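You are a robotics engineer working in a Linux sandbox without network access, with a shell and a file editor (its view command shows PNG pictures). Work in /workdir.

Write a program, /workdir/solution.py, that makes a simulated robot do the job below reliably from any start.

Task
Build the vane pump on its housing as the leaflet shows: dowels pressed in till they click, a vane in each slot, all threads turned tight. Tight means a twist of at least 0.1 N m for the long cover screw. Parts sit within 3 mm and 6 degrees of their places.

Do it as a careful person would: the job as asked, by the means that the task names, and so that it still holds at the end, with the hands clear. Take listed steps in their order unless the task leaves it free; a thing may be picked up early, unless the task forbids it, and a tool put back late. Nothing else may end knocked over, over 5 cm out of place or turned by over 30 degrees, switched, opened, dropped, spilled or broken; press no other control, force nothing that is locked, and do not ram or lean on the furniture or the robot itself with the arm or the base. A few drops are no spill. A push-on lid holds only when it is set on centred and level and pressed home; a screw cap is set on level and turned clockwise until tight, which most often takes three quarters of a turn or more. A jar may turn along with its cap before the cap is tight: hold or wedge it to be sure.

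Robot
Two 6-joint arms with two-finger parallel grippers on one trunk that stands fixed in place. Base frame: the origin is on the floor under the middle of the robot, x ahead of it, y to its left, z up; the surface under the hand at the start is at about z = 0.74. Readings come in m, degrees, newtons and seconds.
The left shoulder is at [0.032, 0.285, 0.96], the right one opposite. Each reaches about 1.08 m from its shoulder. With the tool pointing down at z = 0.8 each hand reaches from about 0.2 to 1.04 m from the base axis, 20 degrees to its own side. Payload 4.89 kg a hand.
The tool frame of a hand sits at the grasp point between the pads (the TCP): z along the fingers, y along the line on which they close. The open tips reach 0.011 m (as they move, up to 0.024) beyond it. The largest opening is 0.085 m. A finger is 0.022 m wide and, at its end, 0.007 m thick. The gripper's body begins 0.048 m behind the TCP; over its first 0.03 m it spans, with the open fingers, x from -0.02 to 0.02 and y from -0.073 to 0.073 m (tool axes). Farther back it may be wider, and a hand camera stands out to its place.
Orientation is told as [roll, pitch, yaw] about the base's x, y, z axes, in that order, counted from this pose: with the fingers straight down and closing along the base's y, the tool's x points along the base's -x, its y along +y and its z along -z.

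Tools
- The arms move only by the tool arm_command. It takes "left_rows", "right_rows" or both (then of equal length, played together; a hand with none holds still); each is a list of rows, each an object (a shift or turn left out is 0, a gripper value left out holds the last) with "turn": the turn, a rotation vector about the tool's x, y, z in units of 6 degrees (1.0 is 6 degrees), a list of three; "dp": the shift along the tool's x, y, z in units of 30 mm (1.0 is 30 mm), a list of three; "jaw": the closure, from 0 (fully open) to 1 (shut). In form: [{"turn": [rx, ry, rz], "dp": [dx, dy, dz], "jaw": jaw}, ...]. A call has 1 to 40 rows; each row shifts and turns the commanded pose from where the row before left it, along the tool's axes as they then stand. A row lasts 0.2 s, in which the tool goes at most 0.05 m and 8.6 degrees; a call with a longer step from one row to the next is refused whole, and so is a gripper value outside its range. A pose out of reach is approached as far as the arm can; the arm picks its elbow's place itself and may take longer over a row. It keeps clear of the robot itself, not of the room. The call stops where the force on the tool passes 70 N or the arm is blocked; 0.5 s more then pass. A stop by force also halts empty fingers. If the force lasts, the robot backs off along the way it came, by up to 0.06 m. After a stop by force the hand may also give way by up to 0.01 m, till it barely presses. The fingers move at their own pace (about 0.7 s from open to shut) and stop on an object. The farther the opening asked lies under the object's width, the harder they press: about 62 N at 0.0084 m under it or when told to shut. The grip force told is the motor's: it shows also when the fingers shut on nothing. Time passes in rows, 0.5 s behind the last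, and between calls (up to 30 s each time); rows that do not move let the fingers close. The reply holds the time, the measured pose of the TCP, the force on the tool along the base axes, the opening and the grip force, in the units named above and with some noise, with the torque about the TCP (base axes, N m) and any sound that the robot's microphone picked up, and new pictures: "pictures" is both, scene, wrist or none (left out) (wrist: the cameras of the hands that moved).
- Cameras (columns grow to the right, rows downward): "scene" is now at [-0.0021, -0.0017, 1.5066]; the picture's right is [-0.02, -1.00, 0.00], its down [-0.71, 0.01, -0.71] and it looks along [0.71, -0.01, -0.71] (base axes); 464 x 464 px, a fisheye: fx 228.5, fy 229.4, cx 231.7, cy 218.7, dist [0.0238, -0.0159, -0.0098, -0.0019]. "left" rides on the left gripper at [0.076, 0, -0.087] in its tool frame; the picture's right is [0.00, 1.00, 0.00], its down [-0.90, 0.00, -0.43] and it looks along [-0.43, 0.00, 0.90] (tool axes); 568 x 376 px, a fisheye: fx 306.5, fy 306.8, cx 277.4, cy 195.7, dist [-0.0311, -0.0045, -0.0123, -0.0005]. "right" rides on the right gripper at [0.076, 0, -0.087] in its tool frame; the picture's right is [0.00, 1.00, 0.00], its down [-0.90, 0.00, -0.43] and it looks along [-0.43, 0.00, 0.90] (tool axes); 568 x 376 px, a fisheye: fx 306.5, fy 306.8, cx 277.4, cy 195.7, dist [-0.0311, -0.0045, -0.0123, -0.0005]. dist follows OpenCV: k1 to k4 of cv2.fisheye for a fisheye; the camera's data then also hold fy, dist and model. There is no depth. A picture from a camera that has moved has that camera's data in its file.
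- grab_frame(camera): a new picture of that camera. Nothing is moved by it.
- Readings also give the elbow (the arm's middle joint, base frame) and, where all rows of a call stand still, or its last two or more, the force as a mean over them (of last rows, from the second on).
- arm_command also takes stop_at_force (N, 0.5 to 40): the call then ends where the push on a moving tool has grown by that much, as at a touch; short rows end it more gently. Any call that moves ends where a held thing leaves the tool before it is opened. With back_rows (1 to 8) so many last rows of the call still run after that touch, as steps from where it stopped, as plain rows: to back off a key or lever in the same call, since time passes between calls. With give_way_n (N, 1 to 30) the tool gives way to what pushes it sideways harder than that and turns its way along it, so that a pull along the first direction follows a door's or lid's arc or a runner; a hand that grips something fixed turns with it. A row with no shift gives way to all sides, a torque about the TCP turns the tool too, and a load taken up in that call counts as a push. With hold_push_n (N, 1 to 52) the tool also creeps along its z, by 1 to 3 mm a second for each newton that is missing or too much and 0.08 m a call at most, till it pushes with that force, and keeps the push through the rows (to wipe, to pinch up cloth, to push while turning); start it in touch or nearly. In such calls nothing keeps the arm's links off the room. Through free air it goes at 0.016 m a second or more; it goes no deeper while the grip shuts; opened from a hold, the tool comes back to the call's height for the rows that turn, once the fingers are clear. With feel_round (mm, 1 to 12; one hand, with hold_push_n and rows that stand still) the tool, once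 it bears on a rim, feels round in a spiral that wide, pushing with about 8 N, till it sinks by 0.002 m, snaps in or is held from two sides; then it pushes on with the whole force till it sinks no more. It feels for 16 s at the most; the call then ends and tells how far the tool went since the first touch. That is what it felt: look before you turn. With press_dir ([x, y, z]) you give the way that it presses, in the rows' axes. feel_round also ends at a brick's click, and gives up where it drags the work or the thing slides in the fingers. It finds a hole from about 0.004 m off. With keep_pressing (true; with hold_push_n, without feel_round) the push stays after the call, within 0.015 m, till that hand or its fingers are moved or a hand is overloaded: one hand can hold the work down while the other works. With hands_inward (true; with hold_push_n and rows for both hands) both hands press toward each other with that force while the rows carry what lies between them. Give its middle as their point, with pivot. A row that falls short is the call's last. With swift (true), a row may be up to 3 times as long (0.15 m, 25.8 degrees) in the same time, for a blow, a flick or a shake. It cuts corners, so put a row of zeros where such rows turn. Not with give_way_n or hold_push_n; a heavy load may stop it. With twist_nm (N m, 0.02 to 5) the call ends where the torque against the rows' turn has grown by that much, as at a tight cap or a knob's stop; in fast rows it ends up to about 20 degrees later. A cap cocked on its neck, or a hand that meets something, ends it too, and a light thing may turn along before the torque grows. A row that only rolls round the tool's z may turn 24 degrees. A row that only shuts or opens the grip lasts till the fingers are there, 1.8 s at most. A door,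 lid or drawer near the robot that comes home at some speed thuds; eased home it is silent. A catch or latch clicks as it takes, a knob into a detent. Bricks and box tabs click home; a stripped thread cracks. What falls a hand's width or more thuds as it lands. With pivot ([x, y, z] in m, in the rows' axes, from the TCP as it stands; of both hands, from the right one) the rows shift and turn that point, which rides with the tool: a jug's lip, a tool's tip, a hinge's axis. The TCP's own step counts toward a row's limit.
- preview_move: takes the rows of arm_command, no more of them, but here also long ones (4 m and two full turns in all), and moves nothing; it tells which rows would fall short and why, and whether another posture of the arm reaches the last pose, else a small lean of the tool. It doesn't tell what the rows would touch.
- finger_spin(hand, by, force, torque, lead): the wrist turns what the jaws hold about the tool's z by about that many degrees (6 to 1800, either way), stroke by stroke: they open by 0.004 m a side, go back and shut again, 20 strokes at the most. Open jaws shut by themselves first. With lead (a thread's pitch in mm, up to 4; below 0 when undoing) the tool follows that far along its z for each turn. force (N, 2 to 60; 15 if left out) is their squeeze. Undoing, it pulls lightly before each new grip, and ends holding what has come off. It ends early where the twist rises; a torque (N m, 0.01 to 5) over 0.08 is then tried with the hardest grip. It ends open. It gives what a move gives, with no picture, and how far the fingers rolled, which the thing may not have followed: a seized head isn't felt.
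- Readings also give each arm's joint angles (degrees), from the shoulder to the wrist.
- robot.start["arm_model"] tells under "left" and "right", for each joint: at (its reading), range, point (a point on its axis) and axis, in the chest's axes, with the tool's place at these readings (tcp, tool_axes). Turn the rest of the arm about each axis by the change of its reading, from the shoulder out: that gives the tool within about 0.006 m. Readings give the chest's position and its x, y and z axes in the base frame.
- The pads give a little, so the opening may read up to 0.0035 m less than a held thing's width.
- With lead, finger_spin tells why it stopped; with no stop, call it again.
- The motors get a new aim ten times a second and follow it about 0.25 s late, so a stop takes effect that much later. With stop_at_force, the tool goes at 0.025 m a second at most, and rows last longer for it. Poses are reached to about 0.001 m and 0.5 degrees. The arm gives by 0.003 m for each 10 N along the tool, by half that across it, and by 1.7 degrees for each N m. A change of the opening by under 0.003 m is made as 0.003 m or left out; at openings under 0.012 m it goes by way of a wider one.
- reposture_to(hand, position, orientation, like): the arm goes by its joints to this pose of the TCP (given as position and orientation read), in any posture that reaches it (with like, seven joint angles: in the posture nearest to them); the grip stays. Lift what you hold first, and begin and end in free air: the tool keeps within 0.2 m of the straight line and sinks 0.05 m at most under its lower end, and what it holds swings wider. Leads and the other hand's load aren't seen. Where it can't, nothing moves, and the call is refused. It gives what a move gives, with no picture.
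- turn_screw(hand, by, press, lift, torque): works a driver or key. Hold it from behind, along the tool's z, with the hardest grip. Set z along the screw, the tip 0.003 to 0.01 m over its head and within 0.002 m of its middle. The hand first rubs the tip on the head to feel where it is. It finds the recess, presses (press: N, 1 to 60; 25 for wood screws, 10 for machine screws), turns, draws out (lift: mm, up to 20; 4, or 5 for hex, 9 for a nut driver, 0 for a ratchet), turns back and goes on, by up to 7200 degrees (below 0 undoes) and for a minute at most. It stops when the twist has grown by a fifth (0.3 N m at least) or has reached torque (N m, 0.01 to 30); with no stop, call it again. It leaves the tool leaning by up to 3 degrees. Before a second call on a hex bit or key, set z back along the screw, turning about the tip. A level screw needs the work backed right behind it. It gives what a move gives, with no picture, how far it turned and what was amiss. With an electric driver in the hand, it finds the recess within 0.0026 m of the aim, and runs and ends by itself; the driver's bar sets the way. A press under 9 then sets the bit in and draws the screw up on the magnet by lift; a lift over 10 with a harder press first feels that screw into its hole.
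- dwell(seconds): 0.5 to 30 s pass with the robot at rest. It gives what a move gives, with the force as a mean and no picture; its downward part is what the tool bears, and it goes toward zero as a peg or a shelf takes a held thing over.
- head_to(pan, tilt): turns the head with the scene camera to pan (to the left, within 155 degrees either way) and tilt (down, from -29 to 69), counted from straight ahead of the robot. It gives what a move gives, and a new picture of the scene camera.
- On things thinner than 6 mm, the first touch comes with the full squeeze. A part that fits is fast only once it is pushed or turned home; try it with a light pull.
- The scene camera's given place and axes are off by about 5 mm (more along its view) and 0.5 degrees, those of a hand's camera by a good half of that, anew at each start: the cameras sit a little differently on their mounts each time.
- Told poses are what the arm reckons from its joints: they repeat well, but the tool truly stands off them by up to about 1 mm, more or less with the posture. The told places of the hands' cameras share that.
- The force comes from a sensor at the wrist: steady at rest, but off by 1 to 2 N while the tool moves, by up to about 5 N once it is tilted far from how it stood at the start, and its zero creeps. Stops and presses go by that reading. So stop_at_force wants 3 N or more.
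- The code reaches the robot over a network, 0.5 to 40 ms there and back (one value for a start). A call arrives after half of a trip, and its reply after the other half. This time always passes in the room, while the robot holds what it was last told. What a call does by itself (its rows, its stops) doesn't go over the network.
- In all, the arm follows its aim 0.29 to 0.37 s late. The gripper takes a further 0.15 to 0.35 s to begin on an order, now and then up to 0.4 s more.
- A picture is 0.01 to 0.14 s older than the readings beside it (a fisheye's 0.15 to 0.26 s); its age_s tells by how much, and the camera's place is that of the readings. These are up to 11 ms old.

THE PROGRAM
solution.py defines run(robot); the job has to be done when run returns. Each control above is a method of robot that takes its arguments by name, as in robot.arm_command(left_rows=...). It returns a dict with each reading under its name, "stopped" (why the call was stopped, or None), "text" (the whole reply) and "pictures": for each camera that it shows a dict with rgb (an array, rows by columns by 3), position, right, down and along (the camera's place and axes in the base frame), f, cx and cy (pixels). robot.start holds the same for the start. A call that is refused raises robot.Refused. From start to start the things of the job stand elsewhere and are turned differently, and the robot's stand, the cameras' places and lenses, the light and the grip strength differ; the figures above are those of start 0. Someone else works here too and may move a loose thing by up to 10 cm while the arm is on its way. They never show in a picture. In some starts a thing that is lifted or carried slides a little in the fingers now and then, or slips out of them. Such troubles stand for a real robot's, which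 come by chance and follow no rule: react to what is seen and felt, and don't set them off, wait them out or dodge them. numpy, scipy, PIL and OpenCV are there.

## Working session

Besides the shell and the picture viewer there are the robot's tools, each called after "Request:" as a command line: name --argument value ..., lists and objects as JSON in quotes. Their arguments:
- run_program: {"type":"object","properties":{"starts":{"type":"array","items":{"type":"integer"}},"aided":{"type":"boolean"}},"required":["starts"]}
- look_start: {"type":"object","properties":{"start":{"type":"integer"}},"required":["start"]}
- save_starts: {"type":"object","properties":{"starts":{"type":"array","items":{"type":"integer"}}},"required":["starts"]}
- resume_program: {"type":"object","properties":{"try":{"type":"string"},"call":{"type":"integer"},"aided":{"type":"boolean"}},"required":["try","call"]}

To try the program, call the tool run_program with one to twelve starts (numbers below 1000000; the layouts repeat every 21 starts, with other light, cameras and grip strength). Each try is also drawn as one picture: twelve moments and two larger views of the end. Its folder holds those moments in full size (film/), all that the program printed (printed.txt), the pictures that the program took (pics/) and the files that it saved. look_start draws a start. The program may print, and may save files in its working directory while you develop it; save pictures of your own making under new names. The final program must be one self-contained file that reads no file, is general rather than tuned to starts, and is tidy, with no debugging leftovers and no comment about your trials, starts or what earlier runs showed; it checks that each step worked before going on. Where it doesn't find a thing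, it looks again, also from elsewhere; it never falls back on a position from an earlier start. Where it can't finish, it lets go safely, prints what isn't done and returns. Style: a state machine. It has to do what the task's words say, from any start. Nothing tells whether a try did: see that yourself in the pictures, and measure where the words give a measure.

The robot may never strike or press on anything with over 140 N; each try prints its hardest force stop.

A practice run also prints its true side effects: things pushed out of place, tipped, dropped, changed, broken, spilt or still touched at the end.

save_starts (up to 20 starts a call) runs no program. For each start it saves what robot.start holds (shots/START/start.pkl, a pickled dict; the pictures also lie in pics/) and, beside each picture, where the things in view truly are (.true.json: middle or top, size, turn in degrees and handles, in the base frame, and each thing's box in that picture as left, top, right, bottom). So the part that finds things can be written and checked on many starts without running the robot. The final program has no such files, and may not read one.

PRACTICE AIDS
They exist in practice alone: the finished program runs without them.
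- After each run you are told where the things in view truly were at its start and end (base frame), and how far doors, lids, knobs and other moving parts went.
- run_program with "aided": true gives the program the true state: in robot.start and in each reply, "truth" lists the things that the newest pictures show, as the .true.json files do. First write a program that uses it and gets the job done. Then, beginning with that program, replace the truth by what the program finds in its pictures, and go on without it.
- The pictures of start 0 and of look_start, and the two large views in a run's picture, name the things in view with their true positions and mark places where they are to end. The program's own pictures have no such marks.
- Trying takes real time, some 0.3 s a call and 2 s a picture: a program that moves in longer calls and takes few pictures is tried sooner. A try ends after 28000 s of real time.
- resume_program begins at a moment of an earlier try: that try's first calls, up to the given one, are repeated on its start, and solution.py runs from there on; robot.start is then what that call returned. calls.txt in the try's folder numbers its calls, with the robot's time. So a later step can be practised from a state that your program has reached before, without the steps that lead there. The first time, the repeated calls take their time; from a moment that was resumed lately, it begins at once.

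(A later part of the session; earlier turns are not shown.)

```bash
cd /workdir; cat src/d_hand.py src/e_bench.py
```

```text
# ------------------------------------------------------------------------------------------- the hand and the arm

FULL_OPENING = 85.2
UPPER_ARM, FOREARM = 425.0, 392.0
LONGEST_STRETCH = 808.0  # from the shoulder to the wrist, with the elbow still a little bent


def tip_reach(opening):
    """How far the fingertips stand out beyond the TCP."""
    return -32.5 + float(np.sqrt(57.15 ** 2 - (opening / 2 - 6) ** 2))


def fingers(opening, margin=0.0):
    """The fingers and their links as boxes in the tool's frame."""
    h, tip, m = opening / 2, tip_reach(opening), margin
    parts = []
    for side in (-1, 1):
        parts += [Box.spanning((-11 - m, 11 + m), (side * (h - m), side * (h + 7 + m)), (tip - 38, tip + m)),
                  Box.spanning((-7 - m, 7 + m), (side * h, side * (h + 14 + m)), (tip - 45, tip - 9 + m)),
                  Box.spanning((-19, 19), (side * (h - m), side * (h + 18)), (tip - 70, tip - 47 + m)),
                  Box.spanning((-10, 10), (side * h, side * (h + 35)), (tip - 70, tip - 44 + m)),
                  Box.spanning((-10, 10), (side * h * 0.6, side * min(h + 52, 73)), (-80, tip - 57))]
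    return parts + [Box.spanning((-20, 20), (-40, 40), (-80, -50))]


def hand_balls(opening):
    """The hand as balls (x, y, z, radius) in the tool's frame."""
    h, tip = opening / 2, tip_reach(opening)
    balls = [(80, 0, -100, 30), (45, 0, -112, 26), (0, 0, -110, 44), (0, 0, -150, 44), (0, 0, -195, 44)]
    for side in (-1, 1):
        balls += [(x, side * (h + y), tip - z, 1.5) for x in (-11, -4, 4, 11) for y in (0.5, 7) for z in (0, 9, 22, 36)]
        balls += [(x, side * (h + 14), tip - z, 1.5) for x in (-7, 7) for z in (9, 22, 36)]
        balls += [(0, side * (h + 16), tip - 62, 23), (0, side * min(h + 36, 56), -72, 22), (0, side * 18, -78, 30)]
    return np.array(balls, float)


@dataclass
class Posture:
    """How an arm stands to bring its tool to a pose."""
    stretch: float
    heading: float
    twist: float  # of the last joint
    balls: np.ndarray

    @staticmethod
    def of(side, tool):
        shoulder = np.array([60.0, 420.0 * side, 960.0])
        hand = tool[:3, 3] - 242 * tool[:3, 2]
        x, y, _ = hand - shoulder
        heading = np.arctan2(y, x) + side * np.arcsin(134 / max(np.hypot(x, y), 140))
        ahead, across = np.array([np.cos(heading), np.sin(heading), 0]), np.array([-np.sin(heading), np.cos(heading), 0])
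        link = np.cross(tool[:3, 2], across)
        link /= size(link)
        wrist = hand - 100 * link
        outer = wrist + 127 * side * across
        along, up = (wrist - shoulder) @ ahead, wrist[2] - shoulder[2]
        stretch = float(np.hypot(along, up))
        lift = np.arctan2(up, along) + np.arccos(min((stretch ** 2 + UPPER_ARM ** 2 - FOREARM ** 2)
                                                     / (2 * stretch * UPPER_ARM), 1.0))
        elbow = shoulder + UPPER_ARM * (np.cos(lift) * ahead + (0, 0, np.sin(lift)))
        centres = np.vstack([np.linspace(hand, wrist, 4), np.linspace(wrist, outer, 4), np.linspace(outer, elbow, 10)])
        twist = np.degrees(np.arctan2(-tool[:3, 1] @ link, -tool[:3, 0] @ link))
        return Posture(stretch, float(np.degrees(heading)), float(twist), np.c_[centres, np.full(len(centres), 60.0)])

    @property
    def possible(self):
        return self.stretch < LONGEST_STRETCH and abs(self.twist) < 165


def backed(tool, distance):
    return nudged(tool, (0.0, 0.0, -distance, 0.0, 0.0, 0.0))


class Arm:
    """One arm with its gripper and camera, moved by poses instead of rows."""

    def __init__(self, robot, hand):
        self.robot, self.hand = robot, hand
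        self.side = 1 if hand == "left" else -1
        self.mount = np.zeros(6)  # how the camera sits off its told place
        self.level = 0.0  # how far the told heights lie over the true ones
        self.calibrated = False
        self.held = None
        self.clicks = 0
        self.read(robot.start)
        self.take_aim()
        self.camera = inverse(self.at) @ told_place(robot.start["pictures"][hand])

    def read(self, reply):
        roll, pitch, yaw = reply[f"{self.hand}_orientation"]
        x, y, z = 1000 * np.array(reply[f"{self.hand}_position"])
        self.at = pose(x, y, z - self.level, yaw, pitch, roll) @ DOWN
        self.opening = 1000 * reply[f"{self.hand}_opening"]
        self.force = np.array(reply[f"{self.hand}_contact_force"])
        self.reply = reply

    def take_aim(self):
        """After a stop the arm aims about where it stands; the next landings tell more exactly where."""
        self.aim, self.landings = self.at, 1

    def posture(self, tool):
        return Posture.of(self.side, tool)

    def upright_at(self, m):
        """The tool's easiest pose over that one: pointing down, with the wrist not turned."""
        over = pose(*m[:2, 3], TABLE + 100)
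        return over @ pose(yaw=self.posture(over @ DOWN).heading) @ DOWN

    def stretch_to(self, m):
        return self.posture(pose(*m[:2, 3], TABLE + 100) @ DOWN).stretch

    def between(self, a, b, stride=40.0, turn=7.0):
        """Poses along a straight way, turning the way that keeps the last joint off its stops."""
        tilts, yaws = [], []
        for m in (a, b):
            axis = np.cross((0, 0, -1), m[:3, 2])
            tilts.append(axis / (size(axis) + 1e-12) * np.degrees(np.arccos(np.clip(-m[2, 2], -1, 1))))
            upright = Rotation.from_rotvec(-tilts[-1], degrees=True).as_matrix() @ m[:3, :3] @ DOWN[:3, :3]
            heading = self.posture(m).heading
            yaws.append(heading + wrapped(yaw_of(upright) - heading))
        count = int(max(size(b[:3, 3] - a[:3, 3]) / stride, np.hypot(size(tilts[1] - tilts[0]), yaws[1] - yaws[0]) / turn))
        way = []
        for t in np.linspace(0, 1, count + 2)[1:]:
            m = nudged(pose(*(a[:3, 3] + t * (b[:3, 3] - a[:3, 3]))), (0, 0, 0, *(tilts[0] + t * (tilts[1] - tilts[0]))))
            way.append(m @ pose(yaw=yaws[0] + t * (yaws[1] - yaws[0])) @ DOWN)
        return way

    def play(self, way, opening=None, **options):
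        """Runs through the poses, a row for each. False if the robot stopped on the way."""
        rows = []
        for m in way:
            step = step_between(self.aim, m)
            rows.append({"dp": (step[:3] / 30).tolist(), "turn": (step[3:] / 6).tolist()})
            self.aim = m
        if opening is not None:
            rows[0]["jaw"] = float(np.clip(1 - opening / FULL_OPENING, 0, 1))
        for first in range(0, len(rows), 40):
            if not self.take_note(self.robot.arm_command(**{f"{self.hand}_rows": rows[first:first + 40]}, **options)):
                return False
        return True

    def take_note(self, reply):
        """Reads the reply to a move. False if the move was stopped."""
        self.read(reply)
        self.clicks += len(re.findall(r"heard:.*(?:snap|click)", reply["text"]))
        if reply["stopped"]:
            self.take_aim()
        if self.held and (reply[f"{self.hand}_gripper_force"] < 3 or self.opening < 1):
            lost, self.held = self.held, None
            lost.pose = self.at @ inverse(lost.grip)
            lost.stray()
            raise Setback(f"the {lost.shape.name} has left the fingers")
        return not reply["stopped"]

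    def move(self, *stops, opening=None, stride=40.0):
        """Goes through free air by way of the poses."""
        way = []
        for stop in stops:
            way += self.between(way[-1] if way else self.aim, stop, stride) + [stop]
        if not self.play(way + way[-1:] * 2, opening):  # the still rows let the arm come to rest before a picture
            raise Setback(f"the {self.hand} arm was stopped: {self.reply['stopped']}")
        self.landings = 1 if size(self.aim[:3, 3] - self.at[:3, 3]) > 1.5 else self.landings + 1
        self.aim = nudged(self.aim, step_between(self.aim, self.at) / self.landings)

    def settle(self, target, within=0.3, tries=6):
        """Lands on the pose anew till the fingertips, or the foot of what they hold, lie close to their place."""
        tip = inverse(self.held.grip)[:3, 3] if self.held else (0, 0, 25)

        def miss():
            return size((carry(self.at, tip) - carry(target, tip))[:2])

        if size(step_between(self.aim, target)) > 0.3:
            self.move(raised(target, 4.0), target)
        for attempt in range(tries):
            if miss() < within * (1 + attempt / tries):
                break
            self.move(shifted(target, (2.5 * np.cos(2.4 * attempt), 2.5 * np.sin(2.4 * attempt), 4.0)), target)
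        trace(f"   settle {attempt} miss {miss():.2f} {np.round(step_between(target, self.at), 2)}")  # dev

    def feel(self, shift, force=5.0, stride=3.0):
        """Shifts the tool till it touches something. False if it went all the way without."""
        start, landings, way = self.aim, self.landings, np.array(shift) / size(shift)
        if self.play(self.between(start, shifted(start, shift), stride), stop_at_force=force):
            return False
        self.aim, self.landings = shifted(start, way * ((self.at[:3, 3] - start[:3, 3]) @ way)), min(landings, 4)
        return True

    def press(self, force, rows=8, feel_round=None):
        """Pushes down with that force, giving way to the sides or feeling round for a hole, and eases off again."""
        down = (-self.aim[2, :3]).tolist()
        options = {"feel_round": feel_round} if feel_round else {"give_way_n": 2}
        self.play([self.aim] * rows, hold_push_n=force, press_dir=down, **options)
        self.play([self.aim] * 8, hold_push_n=2, press_dir=down, give_way_n=1)
        self.take_aim()

    def push_to_click(self, most=56.0):
        """Pushes down with the fingertips till a click, or up to the force `most`, and lets up again. The arm bends
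        sideways under the load, so each step first makes up for that."""
        start, tip, clicks = self.aim, (0, 0, tip_reach(self.opening)), self.clicks
        touched, unloaded = carry(self.at, tip), self.force
        for _ in range(16):
            step = 0.8 * (touched - carry(self.at, tip)) + 0.1 * (self.force - unloaded)
            step[2] = -3.2
            if not self.play([shifted(self.aim, step / 2)] + [shifted(self.aim, step)] * 3):
                break
            trace(f"      push {np.round(carry(self.at, tip) - touched, 1)} {self.force}")  # dev
            if self.clicks > clicks or self.force[2] > most:
                break
        self.move(raised(start, 3.0), stride=5.0)

    def grip(self, opening):
        self.play([self.aim], opening)

    def correct_level(self, error):
        self.level += error
        self.aim = raised(self.aim, -error)
        self.read(self.reply)

    def look(self):
        picture = self.robot.grab_frame(camera=self.hand)["pictures"][self.hand]
        return View(picture, self.at @ self.camera, self.mount, [box.at(self.at) for box in fingers(self.opening, 1.5)])


# --------------------------------------------------------------------------------------------------- the bench

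BENCH_X, BENCH_Y = (590.0, 1190.0), (-640.0, 640.0)  # where things are searched for
TALLEST = TABLE + 280.0  # anything unknown on the bench is taken to be this high
LOOSE = (HOUSING, SEAL, PLATE, RING, ROTOR, COVER)
RACKS = (DOWEL_RACK, VANE_RACK, SCREW_RACK)
STOCK = {  # what each rack holds, and where
    DOWEL_RACK: (DOWEL, [pose(x, 0, 13) for x in (-46, -12)]),
    VANE_RACK: (VANE, [pose(x, y, 4, 90) for y in (20, -20) for x in (40, 0, -40)]),
    SCREW_RACK: (SCREW, [pose(x, 0, 4) for x in (20, -20)]),
    STAND: (DRIVER, [pose(0, 0, 6)]),
}


@dataclass(eq=False)
class Thing:
    shape: Shape
    pose: np.ndarray
    host: "Thing" = None  # the rack or the housing that it belongs in now, if any
    seat: np.ndarray = None  # its pose in the host's frame
    hold: "Hold" = None  # how it was last taken
    grip: np.ndarray = None  # the tool's pose in its frame, while it is held
    fast: bool = False  # pressed home or turned tight
    strayed: bool = False  # it is not known where or how it lies
    misses: int = 0  # how often in a row it was not where it was thought to be
    searches: int = 0  # how often it has been searched for since it was last held

    @property
    def stands(self):
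        return self.grip is None and not self.strayed and (self.host is None or self.host.stands)

    def boxes(self):
        return [box.at(self.pose) for box in self.shape.solids]

    def stray(self):
        self.grip, self.host, self.strayed, self.misses = None, None, True, 0

    def missed(self, how):
        """The setback for not meeting the thing where it was thought to be. The second time it counts as strayed."""
        self.misses += 1
        if (self.misses > 1 or self.shape.tilt) and self.shape not in (HOUSING, *STOCK):
            self.stray()
        return Setback(f"the {self.shape.name} {how}")

    def take_as(self, shape):
        """Describes the held thing by another of its lies."""
        change = self.shape.lie @ inverse(shape.lie)
        self.shape, self.pose, self.grip = shape, self.pose @ change, inverse(change) @ self.grip


class Bench:
    """What is known to stand on the bench, and how far a hand keeps off it."""
    CELL = 5.0

    def __init__(self):
        self.things = []
        self.grid = plan_grid((450.0, 1350.0), (-800.0, 800.0), TABLE, self.CELL)
        self.room = np.full(self.grid.shape[:2], 1000.0)  # the distance to the nearest unknown thing
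        self.top = np.ones(self.grid.shape[:2])  # the distance to the nearest place that is not bench top

    def all(self, shape):
        return [thing for thing in self.things if thing.shape is shape]

    def one(self, shape):
        return next(iter(self.all(shape)), None)

    def riders(self, thing):
        return [other for other in self.things if other.host is thing and other.grip is None]

    def vacancies(self, shape):
        """The rack that holds that kind of thing, if any, and its free seats."""
        for rack in self.things:
            kind, seats = STOCK.get(rack.shape, (None, []))
            if kind is shape:
                return rack, [seat for seat in seats if all(apart(seat, rider.seat) > 5 for rider in self.riders(rack))]
        return None, []

    def shift(self, thing, m):
        """Notes a standing thing's new pose; what stands in it goes along."""
        thing.pose, thing.strayed = m, False
        for rider in self.riders(thing):
            rider.pose = m @ rider.seat

    def boxes(self, ignore=()):
        return [box for thing in self.things if thing.stands and thing not in ignore for box in thing.boxes()]

    def chart(self, groups):
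        """Marks as taken whatever is neither the top's own colour nor a known thing."""
        known = [box.grown(9) for box in self.boxes()]
        bare, other, hidden = (np.zeros(self.grid.shape[:2], bool) for _ in range(3))
        for views in groups:
            colour = top_colour(views)
            for view in views:
                image, seen = view.plan(self.grid)
                behind = np.any([box.hides(view.frame[:3, 3], self.grid) for box in known], 0)
                bare |= seen & ~behind & is_top(image, colour)
                other |= seen & ~behind & ~is_top(image, colour)
                hidden |= seen & behind
        top = (bare | hidden & ~other).astype(np.uint8)
        top = cv2.morphologyEx(cv2.morphologyEx(top, cv2.MORPH_OPEN, np.ones((3, 3))), cv2.MORPH_CLOSE, np.ones((4, 4)))
        _, labels, stats, _ = cv2.connectedComponentsWithStats(top)
        top = (labels == 1 + stats[1:, cv2.CC_STAT_AREA].argmax()).astype(np.uint8)
        between_sides = (np.cumsum(top, 1) > 0) & (np.cumsum(top[:, ::-1], 1)[:, ::-1] > 0)
        far = self.grid[..., 0] > 1000
        taken = (top == 0) & (np.cumsum(top, 0) > 12) & (between_sides | far)
        taken = cv2.morphologyEx(taken.astype(np.uint8), cv2.MORPH_OPEN, np.ones((4, 4)))
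        self.room = self.CELL * cv2.distanceTransform(1 - taken, cv2.DIST_L2, 5)
        self.top = self.CELL * cv2.distanceTransform(top, cv2.DIST_L2, 5)

    def rule_out(self, m, radius):
        """Nothing is to be put down round that place till the next chart."""
        self.top = np.minimum(self.top, np.linalg.norm(self.grid[..., :2] - m[:2, 3], axis=-1) - radius)

    def cells(self, points):
        index = np.round((points[..., :2] - self.grid[0, 0, :2]) / self.CELL).astype(int)
        return tuple(np.clip(index[..., i], 0, self.room.shape[i] - 1) for i in (0, 1))

    def spots(self, shape, candidates, ignore=()):
        """Those of the poses in which the shape would stand free on the top, each with the room round it."""
        boxes = self.boxes([*ignore, *(rider for thing in ignore for rider in self.riders(thing))])
        room = np.min([self.top] + [box.distance(self.grid + (0, 0, box.frame[2, 3] - TABLE)) for box in boxes], 0)
        points = np.unique(np.vstack([box.lattice(12.0) for box in shape.solids]).round() * (1, 1, 0), axis=0)
        spots = [(float(room[self.cells(carry(m, points))].min()), m) for m in candidates]
        return [spot for spot in spots if spot[0] > 8]

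    def clearance(self, balls, ignore=(), floor=TABLE):
        centres, radii = balls[:, :3], balls[:, 3]
        unknown = np.hypot(self.room[self.cells(centres)], np.maximum(centres[:, 2] - TALLEST, 0))
        gaps = [unknown - 5, centres[:, 2] - floor + 1.2] + [box.distance(centres) for box in self.boxes(ignore)]
        return float((np.min(gaps, 0) - radii).min())

    def allows(self, arm, way, opening, ignore=(), margin=0.0, load=(), floor=TABLE):
        """Whether the arm can take all these poses without touching anything; `load` are more balls on the tool."""
        hand = np.vstack([hand_balls(opening), *load])
        balls = []
        for tool in way:
            posture = arm.posture(tool)
            if not posture.possible:
                return False
            balls += [posture.balls, np.c_[carry(tool, hand[:, :3]), hand[:, 3]]]
        return not balls or self.clearance(np.vstack(balls), ignore, floor) > margin + 10 * (not arm.calibrated)

    def route(self, arm, goal, opening):
        """The stops of a clear way to the pose, or None."""
        start, load = arm.aim, []
        if arm.held:
            points = np.vstack([box.at(inverse(arm.held.grip)).lattice(12.0) for box in arm.held.shape.solids])
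            load = [np.c_[points, np.zeros(len(points))]]

        def over(m, height, draw_in):
            toward = np.array([60.0, 420.0 * arm.side, m[2, 3]]) - m[:3, 3]
            return shifted(m, draw_in * toward / size(toward) + (0, 0, max(height - m[2, 3], 0)))

        routes = [[goal]] + [[over(start, height, a), over(goal, height, b), goal]
                             for a, b in ((0, 0), (0, 60), (60, 0), (60, 60), (150, 150))
                             for height in (TABLE + 130, TABLE + 190, TABLE + 270, TABLE + 340)]
        for stops in routes:
            way = [m for a, b in zip([start] + stops, stops) for m in arm.between(a, b, 12.0, 6.0)]
            inner = [m for m in way if min(size(m[:3, 3] - end[:3, 3]) for end in (start, goal)) > 30]
            middle = [m for m in way if min(apart(m, end) for end in (start, goal)) > 90]
            if (self.allows(arm, way, opening, margin=-1.0, load=load)
                    and self.allows(arm, inner, opening, margin=10.0, load=load)
                    and self.allows(arm, middle, opening, load=load, floor=TABLE + 58)):
                return [b for a, b in zip([start] + stops, stops) if b is goal or size(step_between(a, b)) > 1]
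        return None
```

```bash
cd /workdir; grep -n -B12 -A6 "left the tool" runs/041_start18/log.txt | cut -c1-220 | head -80; cat tools/sd.sh; cat tools/st.sh; cat dev/hooks.py
```

```text
74- 118 #53     tips over [-2.81 -1.51  0.21] [1.1 0.4 2.9]
75- 119 #53  == set_dowel  t=236 cpu=36
76- 119 #53     plan left take (869.8 324.0 792.6 y10.0 l0.0) put (754.7 -45.7 807.6 y-20.0 l0.0)
77- 122 #54     locate dowel rack (869.7 370.0 740.2 y90.3 l0.0) moved [0.01 0.15 0.3 ] sup 1.00 seen 1.00
78- 124 #55     locate dowel (869.8 323.4 753.0 y90.3 l0.0) moved [-0.58  0.09  0.  ] sup 1.00 seen 0.86
79- 125 #55     settle 0 miss 0.50 [-0.34 -0.27  0.28  0.1  -0.1  -0.1 ]
80- 127 #55     gripped dowel opening 7.6 46.6 N off [-0.72 -0.    0.08  0.   -0.1  -0.  ] F [-0.4  1.   0.5]
81- 130 #56     pump [-0.44 -0.24  0.2 ] sup 0.90 seen 0.96
82- 130 #63     in hand dowel 0.0 0.28 of [0.58 0.   0.42 0.   0.   0.   0.  ]
83- 131 #63  !! set_dowel: the dowel has left the fingers
84- 131 #63  == recover  t=258 cpu=36
85- 131 #63  == find_stray  t=258 cpu=36
86: 132 #63        [arm_command] stopped in row 4 (left hand): the held thing left the tool; the commanded pose is now the measured one 
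87: 132 #63  !! find_stray: the left arm was stopped: stopped in row 4 (left hand): the held thing left the tool; the commanded pose is now the measured one
88- 132 #63  == recover  t=259 cpu=36
89- 132 #63  == find_stray  t=259 cpu=36
90- 159 #63     housing: 0.62 of [0.62 0.19 0.16]
91- 159 #64     port plate: 0.84 of [0.84 0.64 0.37]
92- 159 #65     cam ring: 0.81 of [0.81 0.4  0.34]
93- 159 #66     rotor: 0.51 of [0.51 0.11 0.1 ]
--
113- 172 #105    turn to 90.0 by 46.0 left take (747.8 -20.9 797.0 y17.6 l0.0) put (820.0 100.0 762.9 y-0.0 l0.0)
114- 177 #105    settle 2 miss 0.70 [-0.68 -0.34  0.14 -0.1   0.1  -0.31]
115- 179 #105    gripped toppled dowel opening 46.0 39.8 N off [-0.64 -0.    0.23 -0.    0.1  -0.  ] F [-0.4  0.8  1.2]
116- 182 #105    over [ 0.04 -0.27  0.1  -0.3  -0.1  -0.1 ] F [-0.5  0.   1.6] open 46.0
117- 185 #105 == find_stray  t=390 cpu=102
118- 191 #125       lies 4: 90 (809 99 740 y92) 0.70; 90 (809 100 740 y90) 0.70; 0 (673 -12 747 y-0) 0.57 truth [([808, 100, 744], 0.0, 90)]
119- 197 #125       lies 5: 90 (809 99 740 y91) 0.58; 90 (809 100 740 y90) 0.53; 90 (809 112 740 y-92) 0.36 truth [([808, 100, 744], 0.0, 90)]
120- 197 #125    FOUND toppled dowel 90.0 [809.2  99.4 744. ] yaw 91 host None truth [([808, 100, 744], 0.0, 90)]
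121- 197 #125 == stand_up  t=418 cpu=108
122- 197 #125    turn to 0.0 by 8.0 left take (808.8 115.7 766.5 y-88.9 l44.0) put (869.8 346.5 792.2 y90.3 l46.0)
123- 199 #125    settle 0 miss 0.40 [-0.38 -0.14 -0.75  0.25  0.2  -0.16]
124- 201 #125    gripped toppled dowel opening 7.6 46.8 N off [ 0.04 -0.   -0.61  0.    0.2  -0.  ] F [-0.4 -0.6  0.3]
125: 203 #125       [arm_command] stopped in row 14 (left hand): the held thing left the tool; the commanded pose is now the measured one heard: thud
126- 203 #125 !! stand_up: the dowel has left the fingers
127- 203 #125 == recover  t=436 cpu=109
128- 203 #125 == find_stray  t=436 cpu=109
129- 209 #143       lies 6: 90 (815 161 740 y135) 0.65; 90 (813 160 740 y134) 0.62; 90 (771 -19 773 y91) 0.57 truth [([814, 160, 744], -137.0, 90)]
130- 215 #143       lies 7: 90 (813 160 740 y134) 0.63; 90 (813 160 740 y134) 0.60; 90 (805 169 740 y-45) 0.33 truth [([814, 160, 744], -137.0, 90)]
131- 215 #143    FOUND toppled dowel 90.0 [813.1 160.  744.1] yaw 134 host None truth [([814, 160, 744], -137.0, 90)]
#!/bin/bash
for d in /workdir/runs/$1_start*; do echo "--- $(basename $d): $(grep '==' $d/log.txt | tail -1 | cut -c1-50) | $(tail -1 $d/printed.txt | cut -c1-150)"; grep -E 'SLID|DROP|FOUND|!!|Error|\[arm_command\] [^N]' $d/log.txt | grep -v 'has left the fingers' | sed -E 's/ #-?[0-9]+ +/ /; s/toppled //; s/host None //' | cut -c1-${W:-130} | head -${N:-22}; done
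#!/bin/bash
# st.sh RUN : short status of every start of a run
for d in /workdir/runs/$1_start*; do echo "--- $(basename $d): $(grep '==' $d/log.txt | tail -1 | cut -c1-50) | $(tail -1 $d/printed.txt | cut -c1-150)"; grep -E '!!|\?\?|Error|\[arm_command\] [^N]' $d/log.txt | cut -c1-${W:-170} | head -${N:-8}; done


# ---- development hooks
import pickle as _pickle, base64 as _b64, zlib as _zlib, traceback as _tb, time as _time
_S = {"calls": 0, "time": 0.0, "fits": [], "truth": None}
def show(m): return '(%.1f %.1f %.1f y%.1f l%.1f)' % (*m[:3, 3], yaw_of(m), lean_of(m))
_LOG = open("log.txt", "w", buffering=1)
def trace(text): _LOG.write("%4d #%-3d %s\n" % (_S["calls"], len(_S["fits"]) - 1, text))
class _Robot:
    def __init__(s, r): s._r = r; s.start = r.start; s.Refused = r.Refused
    def __getattr__(s, n):
        f = getattr(s._r, n)
        def g(**k):
            _S["calls"] += 1
            if _S["calls"] - _S.get("first", 0) > _S.get("most", 1100): raise RuntimeError("dev guard: too many calls")
            r = f(**k)
            _S["time"] = r.get("time", _S["time"])
            if r.get("truth"): _S["truth"] = r["truth"]
            extra = [l for l in r["text"].split("\n") if n != "grab_frame" and not l.startswith(("time", "left_", "right_", "chest", "head", "stopped", "Stopped")) and l.strip() and "joints allow" not in l and "stops so far" not in l]
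            st = r.get("stopped")
            if st and "changed by as much as was asked" in st: st = None
            extra = [l for l in extra if l != r.get("stopped")]
            if st or extra: trace("      [%s] %s %s" % (n, str(st)[:250], " | ".join(extra)[:400]))
            return r
        return g
_view_init = View.__init__
def _vi(self, *a): _view_init(self, *a); self.call = _S["calls"]
View.__init__ = _vi
_fit = fit
def _shape_data(sh): return dict(name=sh.name, face=sh.face, more=sh.more, period=sh.period, rods=[vars(r) for r in sh.rods], solids=[(b.frame, b.half) for b in sh.solids], cores=[(b.frame, b.half) for b in sh.cores])
def fit(views, shape, guess, *a, **k):
    k.update(zip(("play", "reaches", "boxes"), a))
    vs = [dict(call=v.call, told=v.told.copy(), mount=v.mount.copy(), screens=[(b.frame, b.half) for b in v.screens]) for v in views]
    r = _fit(views, shape, guess, **k)
    if shape.tilt or len(_S["fits"]) > 1500: return r
    if "boxes" in k: k = dict(k, boxes=[(b.frame, b.half) for b in k["boxes"]])
    _S["fits"].append(dict(call=_S["calls"], views=vs, shape=_shape_data(shape), guess=guess.copy(), k=k, pose=r.pose.copy(), support=r.support, seen=r.seen))
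    return r
_SHAPES = {v.name: v for v in list(globals().values()) if isinstance(v, Shape)}
class _P(_pickle.Pickler):
    def persistent_id(s, o):
        if isinstance(o, Shape) and _SHAPES.get(o.name) is o: return "S" + o.name
        if isinstance(o, _Robot): return "R"
        if isinstance(o, type) and o.__name__ in globals() and globals()[o.__name__] is o and o.__module__ == __name__: return "C" + o.__name__
        if isinstance(o, dict) and "text" in o and "stopped" in o: return "D"
_NAMES = {"housing": "vane pump housing", "lip seal": "lip seal", "port plate": "bronze port plate", "cam ring": "cam ring", "rotor": "slotted rotor", "cover": "vane pump cover", "vane": "carbon vane", "dowel": "stepped dowel", "screw": "long cover screw", "driver": "electric cross screwdriver"}
_look = Workplace.look
def _lk(self, arm):
    v = _look(self, arm)
    T = _S["truth"]
    if T:
        for th in self.bench.things:
            if th.strayed or th.shape.name not in _NAMES or (th.host is not None and th.host.grip is not None): continue
            c = carry(th.pose, (0, 0, 153 if th.shape is DRIVER else th.shape.height / 2))
            ts = [t for t in T if t["name"] == _NAMES[th.shape.name]]
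            if not ts: continue
            t = min(ts, key=lambda t: size(1000 * np.array(t["centre"]) - c)); d = 1000 * np.array(t["centre"]) - c
            many = th.shape in (VANE, DOWEL, SCREW)
            if th is arm.held:
                if size(d) > 2.2 or t["tilt"] > (3 if th.shape is VANE else 2): trace(f"   ?? HELD {th.shape.name} off(tool) {np.round(arm.at[:3, :3].T @ d, 1)} tilt {t['tilt']} dyaw {wrapped(t['yaw'] - yaw_of(th.pose), th.shape.period or 1):.0f}")
            elif (size(d) > 8 and not many) or t["tilt"] > 3:
                key = (id(th), tuple(t["centre"]))
                if key not in _S: _S[key] = 1; trace(f"   ?? MOVED {th.shape.name} by {np.round(d)} at {t['centre']} yaw {t['yaw']} tilt {t['tilt']}")
    return v
Workplace.look = _lk
def snapshot(job, state):
    if state == "choose": return
    if state not in ("take_stock", "calibrate"): job.overview = []
    trace("== %s  t=%.0f cpu=%.0f" % (state, _S["time"], _time.process_time()))
    with open("snap_%04d_%s.pkl" % (_S["calls"], state), "wb") as f: _P(f).dump(job.__dict__)
def run(robot):
    robot = _Robot(robot)
    job = Job.__new__(Job)
    try:
        if RESUME:
            import io
            class U(_pickle.Unpickler):
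                def persistent_load(s, p): return {"S": lambda: _SHAPES[p[1:]], "R": lambda: robot, "C": lambda: globals()[p[1:]], "D": lambda: robot.start}[p[0]]()
            try: job.__init__(robot)
            except KeyError: pass
            job.__dict__.update(U(io.BytesIO(_zlib.decompress(_b64.b64decode(RESUME[2])))).load())
            _S["calls"] = _S["first"] = RESUME[0]
            job.run(RESUME[1])
        else:
            job.__init__(robot); job.run()
    except Exception as e: trace(_tb.format_exc()); print("EXC", repr(e))
    finally: _pickle.dump(_S["fits"], open("fits.pkl", "wb"))

_release = Workplace.release
def _rl(self, arm, m, widen):
    if _S["truth"]: self.look(arm)
    return _release(self, arm, m, widen)
Workplace.release = _rl
```

```bash
cd /workdir; grep -n -E "seal|tips over|!!|SLID" runs/041_start5/log.txt | cut -c1-200 | sed -n 1,70p
```

```text
4:  28 #0      lip seal: 0.74 of [0.74 0.28 0.27]
14:  28 #8      lip seal (1078.1 279.6 740.0 y0.0 l0.0)
27:  50 #18     tips over [ 0.27 -0.67 -3.93] [0.  0.  0.7]
28:  51 #18  !! calibrate: the port plate is not under the fingers
33:  78 #19     lip seal: 0.69 of [0.69 0.3  0.29]
43:  78 #27     lip seal (1085.3 277.4 740.0 y0.0 l0.0)
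56:  98 #37     tips over [ 0.2   0.03 -0.23] [0.1 0.2 0.7]
62: 120 #48     tips over [ 0.05 -0.26 -0.53] [-0.4  0.2  1.1]
66: 121 #49     lip seal (1084.3 276.3 740.0 y0.0 l0.0)
82: 132 #51  !! move_housing: the rotor has left the fingers
101: 168 #70  !! move_housing: the housing is not where it was
106: 195 #71     lip seal: 0.71 of [0.71 0.28 0.28]
116: 195 #79     lip seal (1084.6 276.4 740.0 y-0.0 l0.0)
139: 217 #84  == set_seal  t=471 cpu=111
140: 219 #85     locate lip seal (1086.5 277.0 740.0 y-0.0 l0.0) moved [ 1.94  0.65 -0.  ] sup 0.75 seen 1.00
141: 221 #86     locate lip seal (1087.2 277.1 740.0 y-0.0 l0.0) moved [ 0.62  0.11 -0.  ] sup 0.85 seen 1.00
143: 224 #86     gripped lip seal opening 23.7 47.7 N off [-0.39 -0.   -0.59 -0.    0.   -0.  ] F [0.7 0.6 1.5]
144: 225 #86  -- DROP lip seal row 4 of 16
146: 226 #86  !! set_seal: the lip seal has left the fingers
151: 238 #94     FOUND lip seal 0.0 [1038.3  331.1  744.3] yaw -0 host None truth [([1038, 331, 744], -153.0, 0)]
152: 238 #94  == set_seal  t=515 cpu=118
153: 240 #95     locate lip seal (1038.4 330.8 740.2 y-0.0 l0.0) moved [ 0.11 -0.28  0.  ] sup 1.00 seen 1.00
154: 242 #96     locate lip seal (1038.2 330.9 740.2 y-0.0 l0.0) moved [-0.26  0.12  0.  ] sup 1.00 seen 1.00
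156: 244 #96     gripped lip seal opening 24.0 48.0 N off [0.64 0.   0.18 0.   0.1  0.  ] F [0.9 0.5 1. ]
159: 252 #97     locate lip seal (840.8 399.6 740.0 y-0.0 l0.0) moved [ 0.83 -0.43 -0.  ] sup 1.00 seen 1.00
160: 254 #98     locate lip seal (841.1 399.6 740.0 y-0.0 l0.0) moved [0.29 0.08 0.  ] sup 1.00 seen 1.00
162: 258 #98     gripped lip seal opening 24.0 50.9 N off [ 0.12  0.    0.1   0.    0.1  -0.  ] F [0.5 0.3 0.4]
164: 261 #106    in hand lip seal -0.3 1.00 of [0.96 0.64 0.34 0.43 0.15 0.53 0.28]
165: 263 #113    in hand lip seal -0.3 1.00 of [0.83 0.79 0.42 0.38 0.26 0.42 0.4 ]
168: 270 #113 == press_seal  t=569 cpu=120
169: 272 #113    ?? MOVED lip seal by [-1.  0.  8.] at [0.719, -0.019, 0.778] yaw 176.0 tilt 5
171: 272 #116    seal [-0.9   0.03  7.49  0.    0.    0.  ] 1.00 0.98
173: 275 #116    tips over [-0.42 -0.14  0.3 ] [0.9 0.1 1.3]
175: 279 #116    tips over [-0.02  0.36  8.1 ] [1.  0.2 1.1]
177: 283 #116    tips over [0.3  0.85 7.25] [ 0.6 -0.2  2.6]
179: 287 #116    tips over [-0.85  1.57  6.86] [ 1.1 -0.5  3.1]
181: 291 #116    tips over [-2.46  1.41  5.84] [1.  0.3 0.7]
182: 292 #116 !! press_seal: the lip seal does not go home
204: 319 #124 == press_seal  t=696 cpu=143
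205: 321 #124    ?? MOVED lip seal by [-1.  1.  6.] at [0.718, -0.016, 0.776] yaw 175.0 tilt 12
207: 321 #127    seal [ 0.74 -0.44  7.51  0.   -0.   -0.  ] 0.92 0.94
209: 325 #127    tips over [ 0.33 -0.24  0.2 ] [-0.9  0.2  0.2]
211: 329 #127    tips over [-0.25  0.22  7.  ] [-0.7  0.1  0.6]
213: 333 #127    tips over [-2.   -1.11  4.3 ] [-0.5 -0.3  3.1]
215: 337 #127    tips over [-3.64 -2.75  1.8 ] [-0.3  0.1  2.7]
216: 338 #127 !! press_seal: the lip seal does not go home
238: 365 #135 == press_seal  t=824 cpu=167
239: 367 #135    ?? MOVED lip seal by [-0.  0.  5.] at [0.714, -0.006, 0.775] yaw 176.0 tilt 20
241: 367 #138    seal [ 1.81 -1.41  7.5   0.    0.    0.  ] 0.60 0.66
243: 368 #156 -- SLIDE lip seal 3.0
245: 371 #156    gripped lip seal opening 14.1 0.1 N off [-0.61  0.   -0.4  -0.    0.1  -0.  ] F [-1.5 -0.9  4.8]
246: 373 #156 !! press_seal: the lip seal is not between the fingers
268: 400 #164 == press_seal  t=899 cpu=190
270: 402 #167    seal [ 1.87 -1.38  7.5   0.   -0.    0.  ] 0.62 0.70
272: 405 #167    tips over [-0.35  0.07  0.2 ] [-0.3 -0.1  1. ]
274: 409 #167    tips over [-0.04 -0.19  6.  ] [-0.3 -0.1  0.3]
276: 413 #167    tips over [-1.95 -1.96  3.4 ] [ 0.  -0.4  0.2]
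278: 417 #167    tips over [-4.19 -2.65  1.92] [-1.3 -1.1  4.5]
279: 418 #167 !! press_seal: the lip seal does not go home
301: 445 #175 == press_seal  t=1027 cpu=214
302: 447 #175    ?? MOVED lip seal by [ 1. -0.  5.] at [0.712, 0.004, 0.775] yaw 175.0 tilt 20
304: 447 #178    seal [-0.65 -1.55  7.51  0.   -0.   -0.  ] 0.58 0.49
306: 452 #178    tips over [ 1.18  0.04 -0.2 ] [ 1.4 -0.3  1.2]
308: 456 #178    tips over [0.17 0.05 7.9 ] [ 0.6 -0.3  1.5]
310: 460 #178    tips over [-1.87  0.6   7.32] [1.5 0.4 2.5]
312: 464 #178    tips over [-4.85  2.23  6.31] [ 1.1 -0.1  2.7]
314: 468 #178    tips over [-7.31  2.79  5.28] [ 1.3 -0.4  0.9]
315: 469 #178 !! press_seal: the lip seal does not go home
337: 496 #186 == press_seal  t=1182 cpu=236
338: 498 #186    ?? MOVED lip seal by [-0.  0.  5.] at [0.712, 0.012, 0.775] yaw 172.0 tilt 20
```

```bash
cd /workdir; cat src/b_shapes.py
```

```text
# ------------------------------------------------------------------------------------------- shapes of the things
# An edge is a list of rows (x, y, z, tx, ty, tz): points with the edge's direction there.

def arc(x, y, z, radius, first=0.0, last=360.0, radius_y=None, spacing=2.5):
    radius_y = radius_y or radius
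    count = max(int(np.radians(last - first) * radius / spacing), int((last - first) / 26), 2)
    a = np.radians(first + (last - first) * (np.arange(count) + 0.5) / count)
    along = np.stack([-radius * np.sin(a), radius_y * np.cos(a), 0 * a], 1)
    points = np.stack([x + radius * np.cos(a), y + radius_y * np.sin(a), z + 0 * a], 1)
    return np.hstack([points, along / np.linalg.norm(along, axis=1, keepdims=True)])


def line(a, b, spacing=3.0):
    a, b = np.array(a, float), np.array(b, float)
    count = max(int(size(b - a) / spacing), 2)
    points = a + (b - a) * ((np.arange(count) + 0.5) / count)[:, None]
    return np.hstack([points, np.tile((b - a) / size(b - a), (count, 1))])


def edges_at(m, edges):
    return np.hstack([carry(m, edges[:, :3]), edges[:, 3:] @ m[:3, :3].T])


def all_round(edges, times):
    return np.vstack([edges_at(pose(yaw=360 * i / times), edges) for i in range(times)])


def outline(length, width, z, corner, spacing=3.0):
    a, b = length / 2, width / 2
    half = [line((a, corner - b, z), (a, b - corner, z), spacing), line((a - corner, b, z), (corner - a, b, z), spacing)]
    if corner > 3:
        half += [arc(a - corner, b - corner, z, corner, 0, 90), arc(corner - a, b - corner, z, corner, 90, 180)]
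    return all_round(np.vstack(half), 2)


DOWEL_HOLES = ((34.0, -16.0), (-34.0, 16.0))
SCREW_HOLES = ((37.0, 4.0), (-37.0, -4.0))


def face(z, dowel_radius, screw_radius, length=91.6, width=57.6):
    """What all the stacked parts have in common: the outline and the four holes."""
    return np.vstack([outline(length, width, z, 15.0)] + [arc(x, y, z, dowel_radius) for x, y in DOWEL_HOLES]
                     + [arc(x, y, z, screw_radius) for x, y in SCREW_HOLES])


def ports(z):
    return all_round(np.vstack([arc(0, 0, z, 17.0, 28, 62), arc(0, 0, z, 22.0, 28, 62)]), 4)


def rotor_face(z):
    sides = [line((9.0, y, z), (20.0, y, z), 1.5) for y in (-2.85, 2.85)]
    return all_round(np.vstack(sides + [arc(0, 0, z, 20.8, 11, 49, spacing=2.0)]), 6)


def cuboid(length, width, top, bottom):
    uprights = [line((x, y, bottom), (x, y, top), 1.5)
                for x in (-length / 2, length / 2) for y in (-width / 2, width / 2)]
    return np.vstack(uprights + [outline(length, width, bottom, 0.3, 1.0)])


@dataclass
class Rod:
    """A cylinder on the z axis of `frame`. Its outline depends on where it is seen from."""
    radius: float
    bottom: float
    top: float
    foot: bool = False  # whether its lower rim stands out
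    crown: bool = False  # whether its upper rim does
    frame: np.ndarray = field(default_factory=pose)

    def outline(self, eye):
        x, y, z = carry(inverse(self.frame), eye)
        toward = np.degrees(np.arctan2(y, x))
        spread = np.degrees(np.arccos(min(self.radius / (np.hypot(x, y) + 1e-9), 1.0)))
        side = line((self.radius, 0, self.bottom), (self.radius, 0, self.top), 2.0)
        edges = [edges_at(pose(yaw=toward + turn), side) for turn in (-spread, spread)]
        for shown, height, facing in ((self.foot, self.bottom, z < self.bottom), (self.crown, self.top, z > self.top)):
            if shown:
                half = 180 if facing else 80
                edges.append(arc(0, 0, height, self.radius, toward - half, toward + half, spacing=max(1.2, self.radius / 7)))
        return edges_at(self.frame, np.vstack(edges))


@dataclass(eq=False)
class Shape:
    name: str
    face: np.ndarray  # the edges in the plane by which it is searched for
    solids: list  # boxes that hold all of it
    period: float = 180.0  # it looks the same after this turn; 0 if it is round
    more: list = field(default_factory=list)  # edges in other planes
    rods: list = field(default_factory=list)
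    cores: list = field(default_factory=list)  # boxes inside it that hide some of its own edges

    def __post_init__(self):
        self.edges = np.vstack([self.face] + self.more)
        self.radius = float(np.hypot(self.edges[:, 0], self.edges[:, 1]).max())
        self.height = max(box.lattice(50.0)[:, 2].max() for box in self.solids)
        self.upright, self.lie, self.tilt = self, np.eye(4), 0.0

    def seen_from(self, eye):
        return np.vstack([self.edges] + [rod.outline(eye) for rod in self.rods])


class Toppled(Shape):
    """A shape that has fallen over by `tilt`, its middle that `high`. Its frame lies on the ground under the middle,
    with x the way it fell; `lie` is the upright shape's pose in that frame."""

    def __init__(self, upright, tilt, high, rods=(), spin=0.0, period=360.0):
        lie = pose(z=high, pitch=tilt) @ pose(z=-upright.height / 2, yaw=spin)
        cores = [core for rod in rods for core in round_core(rod.radius, rod.bottom + 0.3, rod.top)] or upright.cores
        self.lines = [] if rods else [edges_at(lie, upright.edges)]
        self.rods = [replace(rod, frame=lie) for rod in rods]
        cores, above = [core.at(lie) for core in cores], np.array([0.1, 0.1, 2000.0])
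        face = self.seen_from(above)
        face = face[(np.abs(face[:, 5]) < 0.85) & ~np.any([core.hides(above, face[:, :3]) for core in cores], 0)]
        step = min(high / 2, 6.0)
        face[:, 2], face[:, 5] = high + step * np.round((face[:, 2] - high) / step), 0.0
        face[:, 3:] /= np.linalg.norm(face[:, 3:], axis=1, keepdims=True)
        super().__init__(f"toppled {upright.name}", face, [box.at(lie) for box in upright.solids], period, [], self.rods, cores)
        self.upright, self.lie, self.tilt = upright, lie, tilt

    def seen_from(self, eye):
        return np.vstack(self.lines + [rod.outline(eye) for rod in self.rods])


def turned_alike(shape, m):
    """All the poses in which the shape looks the same."""
    return [m @ pose(yaw=yaw) for yaw in np.arange(0, 360, shape.period or 15.0)]


def rounded_core(bottom, top):
    return [block(91, 36, bottom, top - 0.3), block(83, 49, bottom, top - 0.3), block(70, 57, bottom, top - 0.3)]


def round_solid(radius, bottom, top):
    return [block(2 * radius, 1.16 * radius, bottom, top).at(pose(yaw=yaw)) for yaw in (0, 60, 120)]


def round_core(radius, bottom, top):
    return [block(1.8 * radius, 0.8 * radius, bottom, top - 0.3).at(pose(yaw=yaw)) for yaw in (0, 45, 90, 135)]


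FLANGE = [outline(124, 80, 7, 8.0, 4.0)] + [arc(x, y, 7, 3.15) for x in (-54, 54) for y in (-32, 32)]
HOUSING = Shape("housing", np.vstack([face(34, 3.15, 2.95, 92, 58), ports(34), arc(0, 0, 34, 12.25)]),
                [block(124, 80, 0, 7), block(92, 58, 0, 34), block(131, 26, 7, 33)], more=FLANGE,
                cores=rounded_core(7, 34) + [block(131, 24, 8, 31)])
PLATE = Shape("port plate", np.vstack([face(8, 4.3, 3.4), ports(8), arc(0, 0, 8, 6.45)]), [block(92, 58, 0, 8)])
RING = Shape("cam ring", np.vstack([face(20, 4.3, 3.4), arc(0, 0, 20, 26.1, radius_y=21.65)]), [block(92, 58, 0, 20)])
COVER = Shape("cover", face(10, 4.3, 3.4), [block(92, 58, 0, 10), block(30, 30, 0, 24)],
              more=[arc(0, 0, 24, 14.0)], cores=round_core(14, 10, 24))
ROTOR = Shape("rotor", rotor_face(38.7), [block(42, 42, 19, 38.7)] + round_solid(6, 0, 51), period=60.0,
              more=[arc(0, 0, 51, 4.83)], cores=round_core(6, 38.7, 50))
SEAL = Shape("lip seal", np.vstack([arc(0, 0, 8, r, spacing=2.0) for r in (7.0, 10.3)]), [block(24, 24, 0, 8)], period=0.0)
DOWEL = Shape("dowel", arc(0, 0, 46, 2.7, spacing=1.0), round_solid(4, 0, 46), period=0.0,
              rods=[Rod(4.0, 10.0, 44.7, foot=True), Rod(3.0, 0.5, 5.0, foot=True)])
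VANE = Shape("vane", outline(12, 5, 20, 0.3, 1.0), [block(12, 5, 0, 20)], more=[cuboid(12, 5, 20, 0)],
             cores=[block(11.6, 4.6, 0.2, 19.8)])
SCREW = Shape("screw", arc(0, 0, 48, 5.25, spacing=1.0), [block(11, 11, 45, 49), block(6, 6, 0, 49)], period=0.0,
              rods=[Rod(2.7, 0.5, 42.0, foot=True)], cores=round_core(4.5, 45, 47.5))
DOWEL_RACK = Shape("dowel rack", outline(124, 48, 23, 4.0), [block(124, 48, 0, 23)])
VANE_RACK = Shape("vane rack", outline(116, 72, 11, 4.0), [block(116, 72, 0, 11)])
SCREW_RACK = Shape("screw rack", outline(73, 28.5, 32, 4.5), [block(73, 29, 0, 32)])
STAND = Shape("driver's stand", np.vstack([outline(105, 70, 70, 1.0), arc(0, 0, 70, 5.0)]), [block(105, 70, 0, 70)],
              more=[outline(105, 70, 0, 1.0, 6.0)], cores=[block(104, 69, 0.5, 69.5)])
CROSS = [line((1.5, y, 220), (5.25, y, 220), 1.0) for y in (-1.4, 1.4)] + [line((5.25, -1.4, 220), (5.25, 1.4, 220), 1.4)]
LABEL = ([line((-20.6, y, 127), (-20.6, y, 189), 4.0) for y in (-13, 13)]
         + [line((-20.6, -13, z), (-20.6, 13, z)) for z in (125.5, 190.5)])
DRIVER = Shape("driver", all_round(np.vstack(CROSS), 4),
               [block(42, 42, 86, 220), block(16, 60, 94, 110), block(16, 16, 64, 86), block(6, 6, 0, 64)], period=360.0,
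               more=LABEL, rods=[Rod(3.0, 8.0, 40.0)], cores=[block(40, 40, 116, 217)])

ROTOR_RODS = (Rod(6.0, 0.6, 19.0, foot=True), Rod(20.8, 19.0, 38.7, True, True), Rod(6.0, 38.7, 50.4, crown=True))
SCREW_RODS = (Rod(2.7, 0.3, 45.0, foot=True), Rod(5.25, 45.0, 48.5, True, True))
SEAL_RODS = (Rod(12.0, 0.0, 8.0, True, True),)
ROTOR_TIPPED = Toppled(ROTOR, 51.0, 20.2, ROTOR_RODS)
ROTOR_ON_RIM = Toppled(ROTOR, 90.0, 20.7, ROTOR_RODS)
ROTOR_OVER = Toppled(ROTOR, 141.4, 23.3, ROTOR_RODS)
SEAL_ON_RIM = Toppled(SEAL, 90.0, 12.0, SEAL_RODS)
SEAL_OVER = Toppled(SEAL, 180.0, 4.0, SEAL_RODS, period=0.0)
DOWEL_LYING = Toppled(DOWEL, 90.0, 4.0, (Rod(2.9, 0.4, 9.5, foot=True), Rod(3.8, 11.0, 42.0), Rod(2.7, 45.0, 45.5, crown=True)))
SCREW_LYING = Toppled(SCREW, 86.8, 4.1, SCREW_RODS)
SCREW_OVER = Toppled(SCREW, 180.0, 24.5, SCREW_RODS, period=0.0)
VANE_FLAT = Toppled(VANE, 90.0, 2.5, spin=90.0, period=180.0)
VANE_ON_EDGE = Toppled(VANE, 90.0, 6.0, period=180.0)
TOPPLED = (ROTOR_TIPPED, ROTOR_ON_RIM, ROTOR_OVER, SEAL_ON_RIM, SEAL_OVER, DOWEL_LYING, SCREW_LYING, SCREW_OVER,
           VANE_FLAT, VANE_ON_EDGE)


def lies_of(shape):
    """All the ways in which that kind of thing can rest, the more upright first."""
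    return [shape.upright] + [other for other in TOPPLED if other.upright is shape.upright]
```

```bash
cd /workdir; sed -n 164,182p runs/041_start5/log.txt | cut -c1-260; for f in runs/0{29,30,31,32,33,34,36,37,38,39,40,41}_start*/log.txt; do [ -f $f ] && awk -v f=$(basename $(dirname $f)) '/== /{p=($0 ~ /press_seal/); if(p){printf "\n%s:", f}} p&&/MOVED lip/{printf " tilt%s", $NF} p&&/   seal \[/{gsub(/[\[\]]/," "); printf " (%s %s | %s %s)", $4,$5,$(NF-1),$NF} p&&/tips over/{gsub(/[\[\]]/," "); printf " %s", $7}' $f; done | cut -c1-120
```

```text
 261 #106    in hand lip seal -0.3 1.00 of [0.96 0.64 0.34 0.43 0.15 0.53 0.28]
 263 #113    in hand lip seal -0.3 1.00 of [0.83 0.79 0.42 0.38 0.26 0.42 0.4 ]
 266 #113    settle 2 miss 0.37 [ 0.3   0.35  0.5   0.3   0.   -0.1 ]
 267 #113    over [-0.61  0.14  8.2  -0.3   0.    0.1 ] F [0.7 0.  1.1] open 24.0
 270 #113 == press_seal  t=569 cpu=120
 272 #113    ?? MOVED lip seal by [-1.  0.  8.] at [0.719, -0.019, 0.778] yaw 176.0 tilt 5
 272 #114    pump [-0.06 -0.47 -0.05] sup 0.87 seen 0.96
 272 #116    seal [-0.9   0.03  7.49  0.    0.    0.  ] 1.00 0.98
 274 #116    settle 0 miss 0.36 [-0.08 -0.32  0.3   0.   -0.2   0.13]
 275 #116    tips over [-0.42 -0.14  0.3 ] [0.9 0.1 1.3]
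 278 #116    settle 0 miss 0.24 [ 0.17  0.23  0.3   0.   -0.2   0.09]
 279 #116    tips over [-0.02  0.36  8.1 ] [1.  0.2 1.1]
 280 #116       [arm_command] None the left tool went since the first touch: [0.0021, 0.0, -0.0005]
 283 #116    tips over [0.3  0.85 7.25] [ 0.6 -0.2  2.6]
 284 #116       [arm_command] None the left tool went since the first touch: [0.0, 0.0002, -0.0001]
 287 #116    tips over [-0.85  1.57  6.86] [ 1.1 -0.5  3.1]
 288 #116       [arm_command] None the left tool went since the first touch: [-0.0002, -0.0008, -0.0005]
 291 #116    tips over [-2.46  1.41  5.84] [1.  0.3 0.7]
 292 #116 !! press_seal: the lip seal does not go home

031_start0: tilt2 (0.15 0.29 | 0. 0.94) -0.1 7.3 -0.4
031_start2: tilt4 (-0.15 -0.09 | 0. 0.87) -0.1 8. 0.02
031_start4: (-0.02 -0.19 | 0. 1.00) 0. 7. -0.1
031_start6: (0.12 -0.25 | 0. 0.98) 0. 6. -0.2
031_start7: tilt2 (-0.15 0.1 | 0. 0.89) 0.1 6.1 -0.3
031_start8: (-0.06 -0.3 | 0. 0.94) -0.43 7.1 -0.3
033_start1: (-0.1 -0.07 | 0. 1.00) 0. 6.2 -0.3
033_start10: tilt1 (0.04 0.34 | -0. 1.00) 0. 7.4 -0.1
033_start11: tilt3 (-0.35 -0.16 | 0. 1.00) 0.2 8.1 -0.4
033_start12: tilt2 (-0.41 -0.14 | 0. 1.00) -0.2 8.3 7.44 0.32
033_start13: (-0.19 -0.27 | 0. 1.00) -0.2 6.8 0.21
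033_start14: tilt1 (-0.11 -0. | 0. 1.00) 0. 6.9 -0.2
033_start15: tilt2 (0.07 -0.3 | 0. 1.00) 0.1 8.1 0.1
033_start16: tilt2 (-0.24 0.27 | 0. 1.00) 0.1 7.9 -0.3
033_start17: tilt2 (0.36 0. | 0. 1.00) -0.6 8.1 -0.1
033_start3: tilt3 (0.65 -0.26 | 0. 1.00) -0.5 8.1 7.52 -0.1
033_start5: tilt13 (1.22 -1.02 | -0. 0.68) 0.3 8. 7.03 6.23 4.34
033_start5: tilt18 (0.8 -2.02 | -0. 0.85) 0.1 8.2 4. 2.44 0.6
033_start9: tilt15 (0.88 0.01 | 0. 0.89) -0.7 9.1 5.28 3.38 2.08
033_start9: tilt20 (-0.56 -0.16 | 0. 0.75) 0.2 8.9 5.03 -0.08
040_start11: tilt2 (-0.19 0.3 | 1.00 0.96) 0.1 7.8 0.02
040_start3: tilt14 (-1.16 0.74 | 1.00 0.92) -0.8 9. 0.11
040_start7: (0.09 0. | 1.00 0.92) 0.2 6.2 -0.7
041_start0: tilt1 (0.03 0.44 | 1.00 1.00) -0.1 7.8 0.01
041_start13: tilt2 (0.24 0.19 | 1.00 0.92) 0.3 7.9 0.02
041_start16: tilt178 (0.44 0.56 | 0.45 0.53)
041_start16: tilt161 (1.5 0.05 | 0.51 0.51) 0.2 8.7 -0.19
041_start18: tilt2 (0.3 -0.04 | 1.00 0.96) -0.1 8.1 0.21
041_start19: (-0.18 -0.1 | 1.00 0.98) 0. 7.2 -0.2
041_start5: tilt5 (-0.9 0.03 | 1.00 0.98) 0.3 8.1 7.25 6.86 5.84
041_start5: tilt12 (0.74 -0.44 | 0.92 0.94) 0.2 7. 4.3 1.8
041_start5: tilt20 (1.81 -1.41 | 0.60 0.66)
041_start5: (1.87 -1.38 | 0.62 0.70) 0.2 6. 3.4 1.92
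041_start5: tilt20 (-0.65 -1.55 | 0.58 0.49) -0.2 7.9 7.32 6.31 5.28
041_start5: tilt20 (-0.9 -1.88 | 0.55 0.74) -0.2 8.3 6.43 2.97
```

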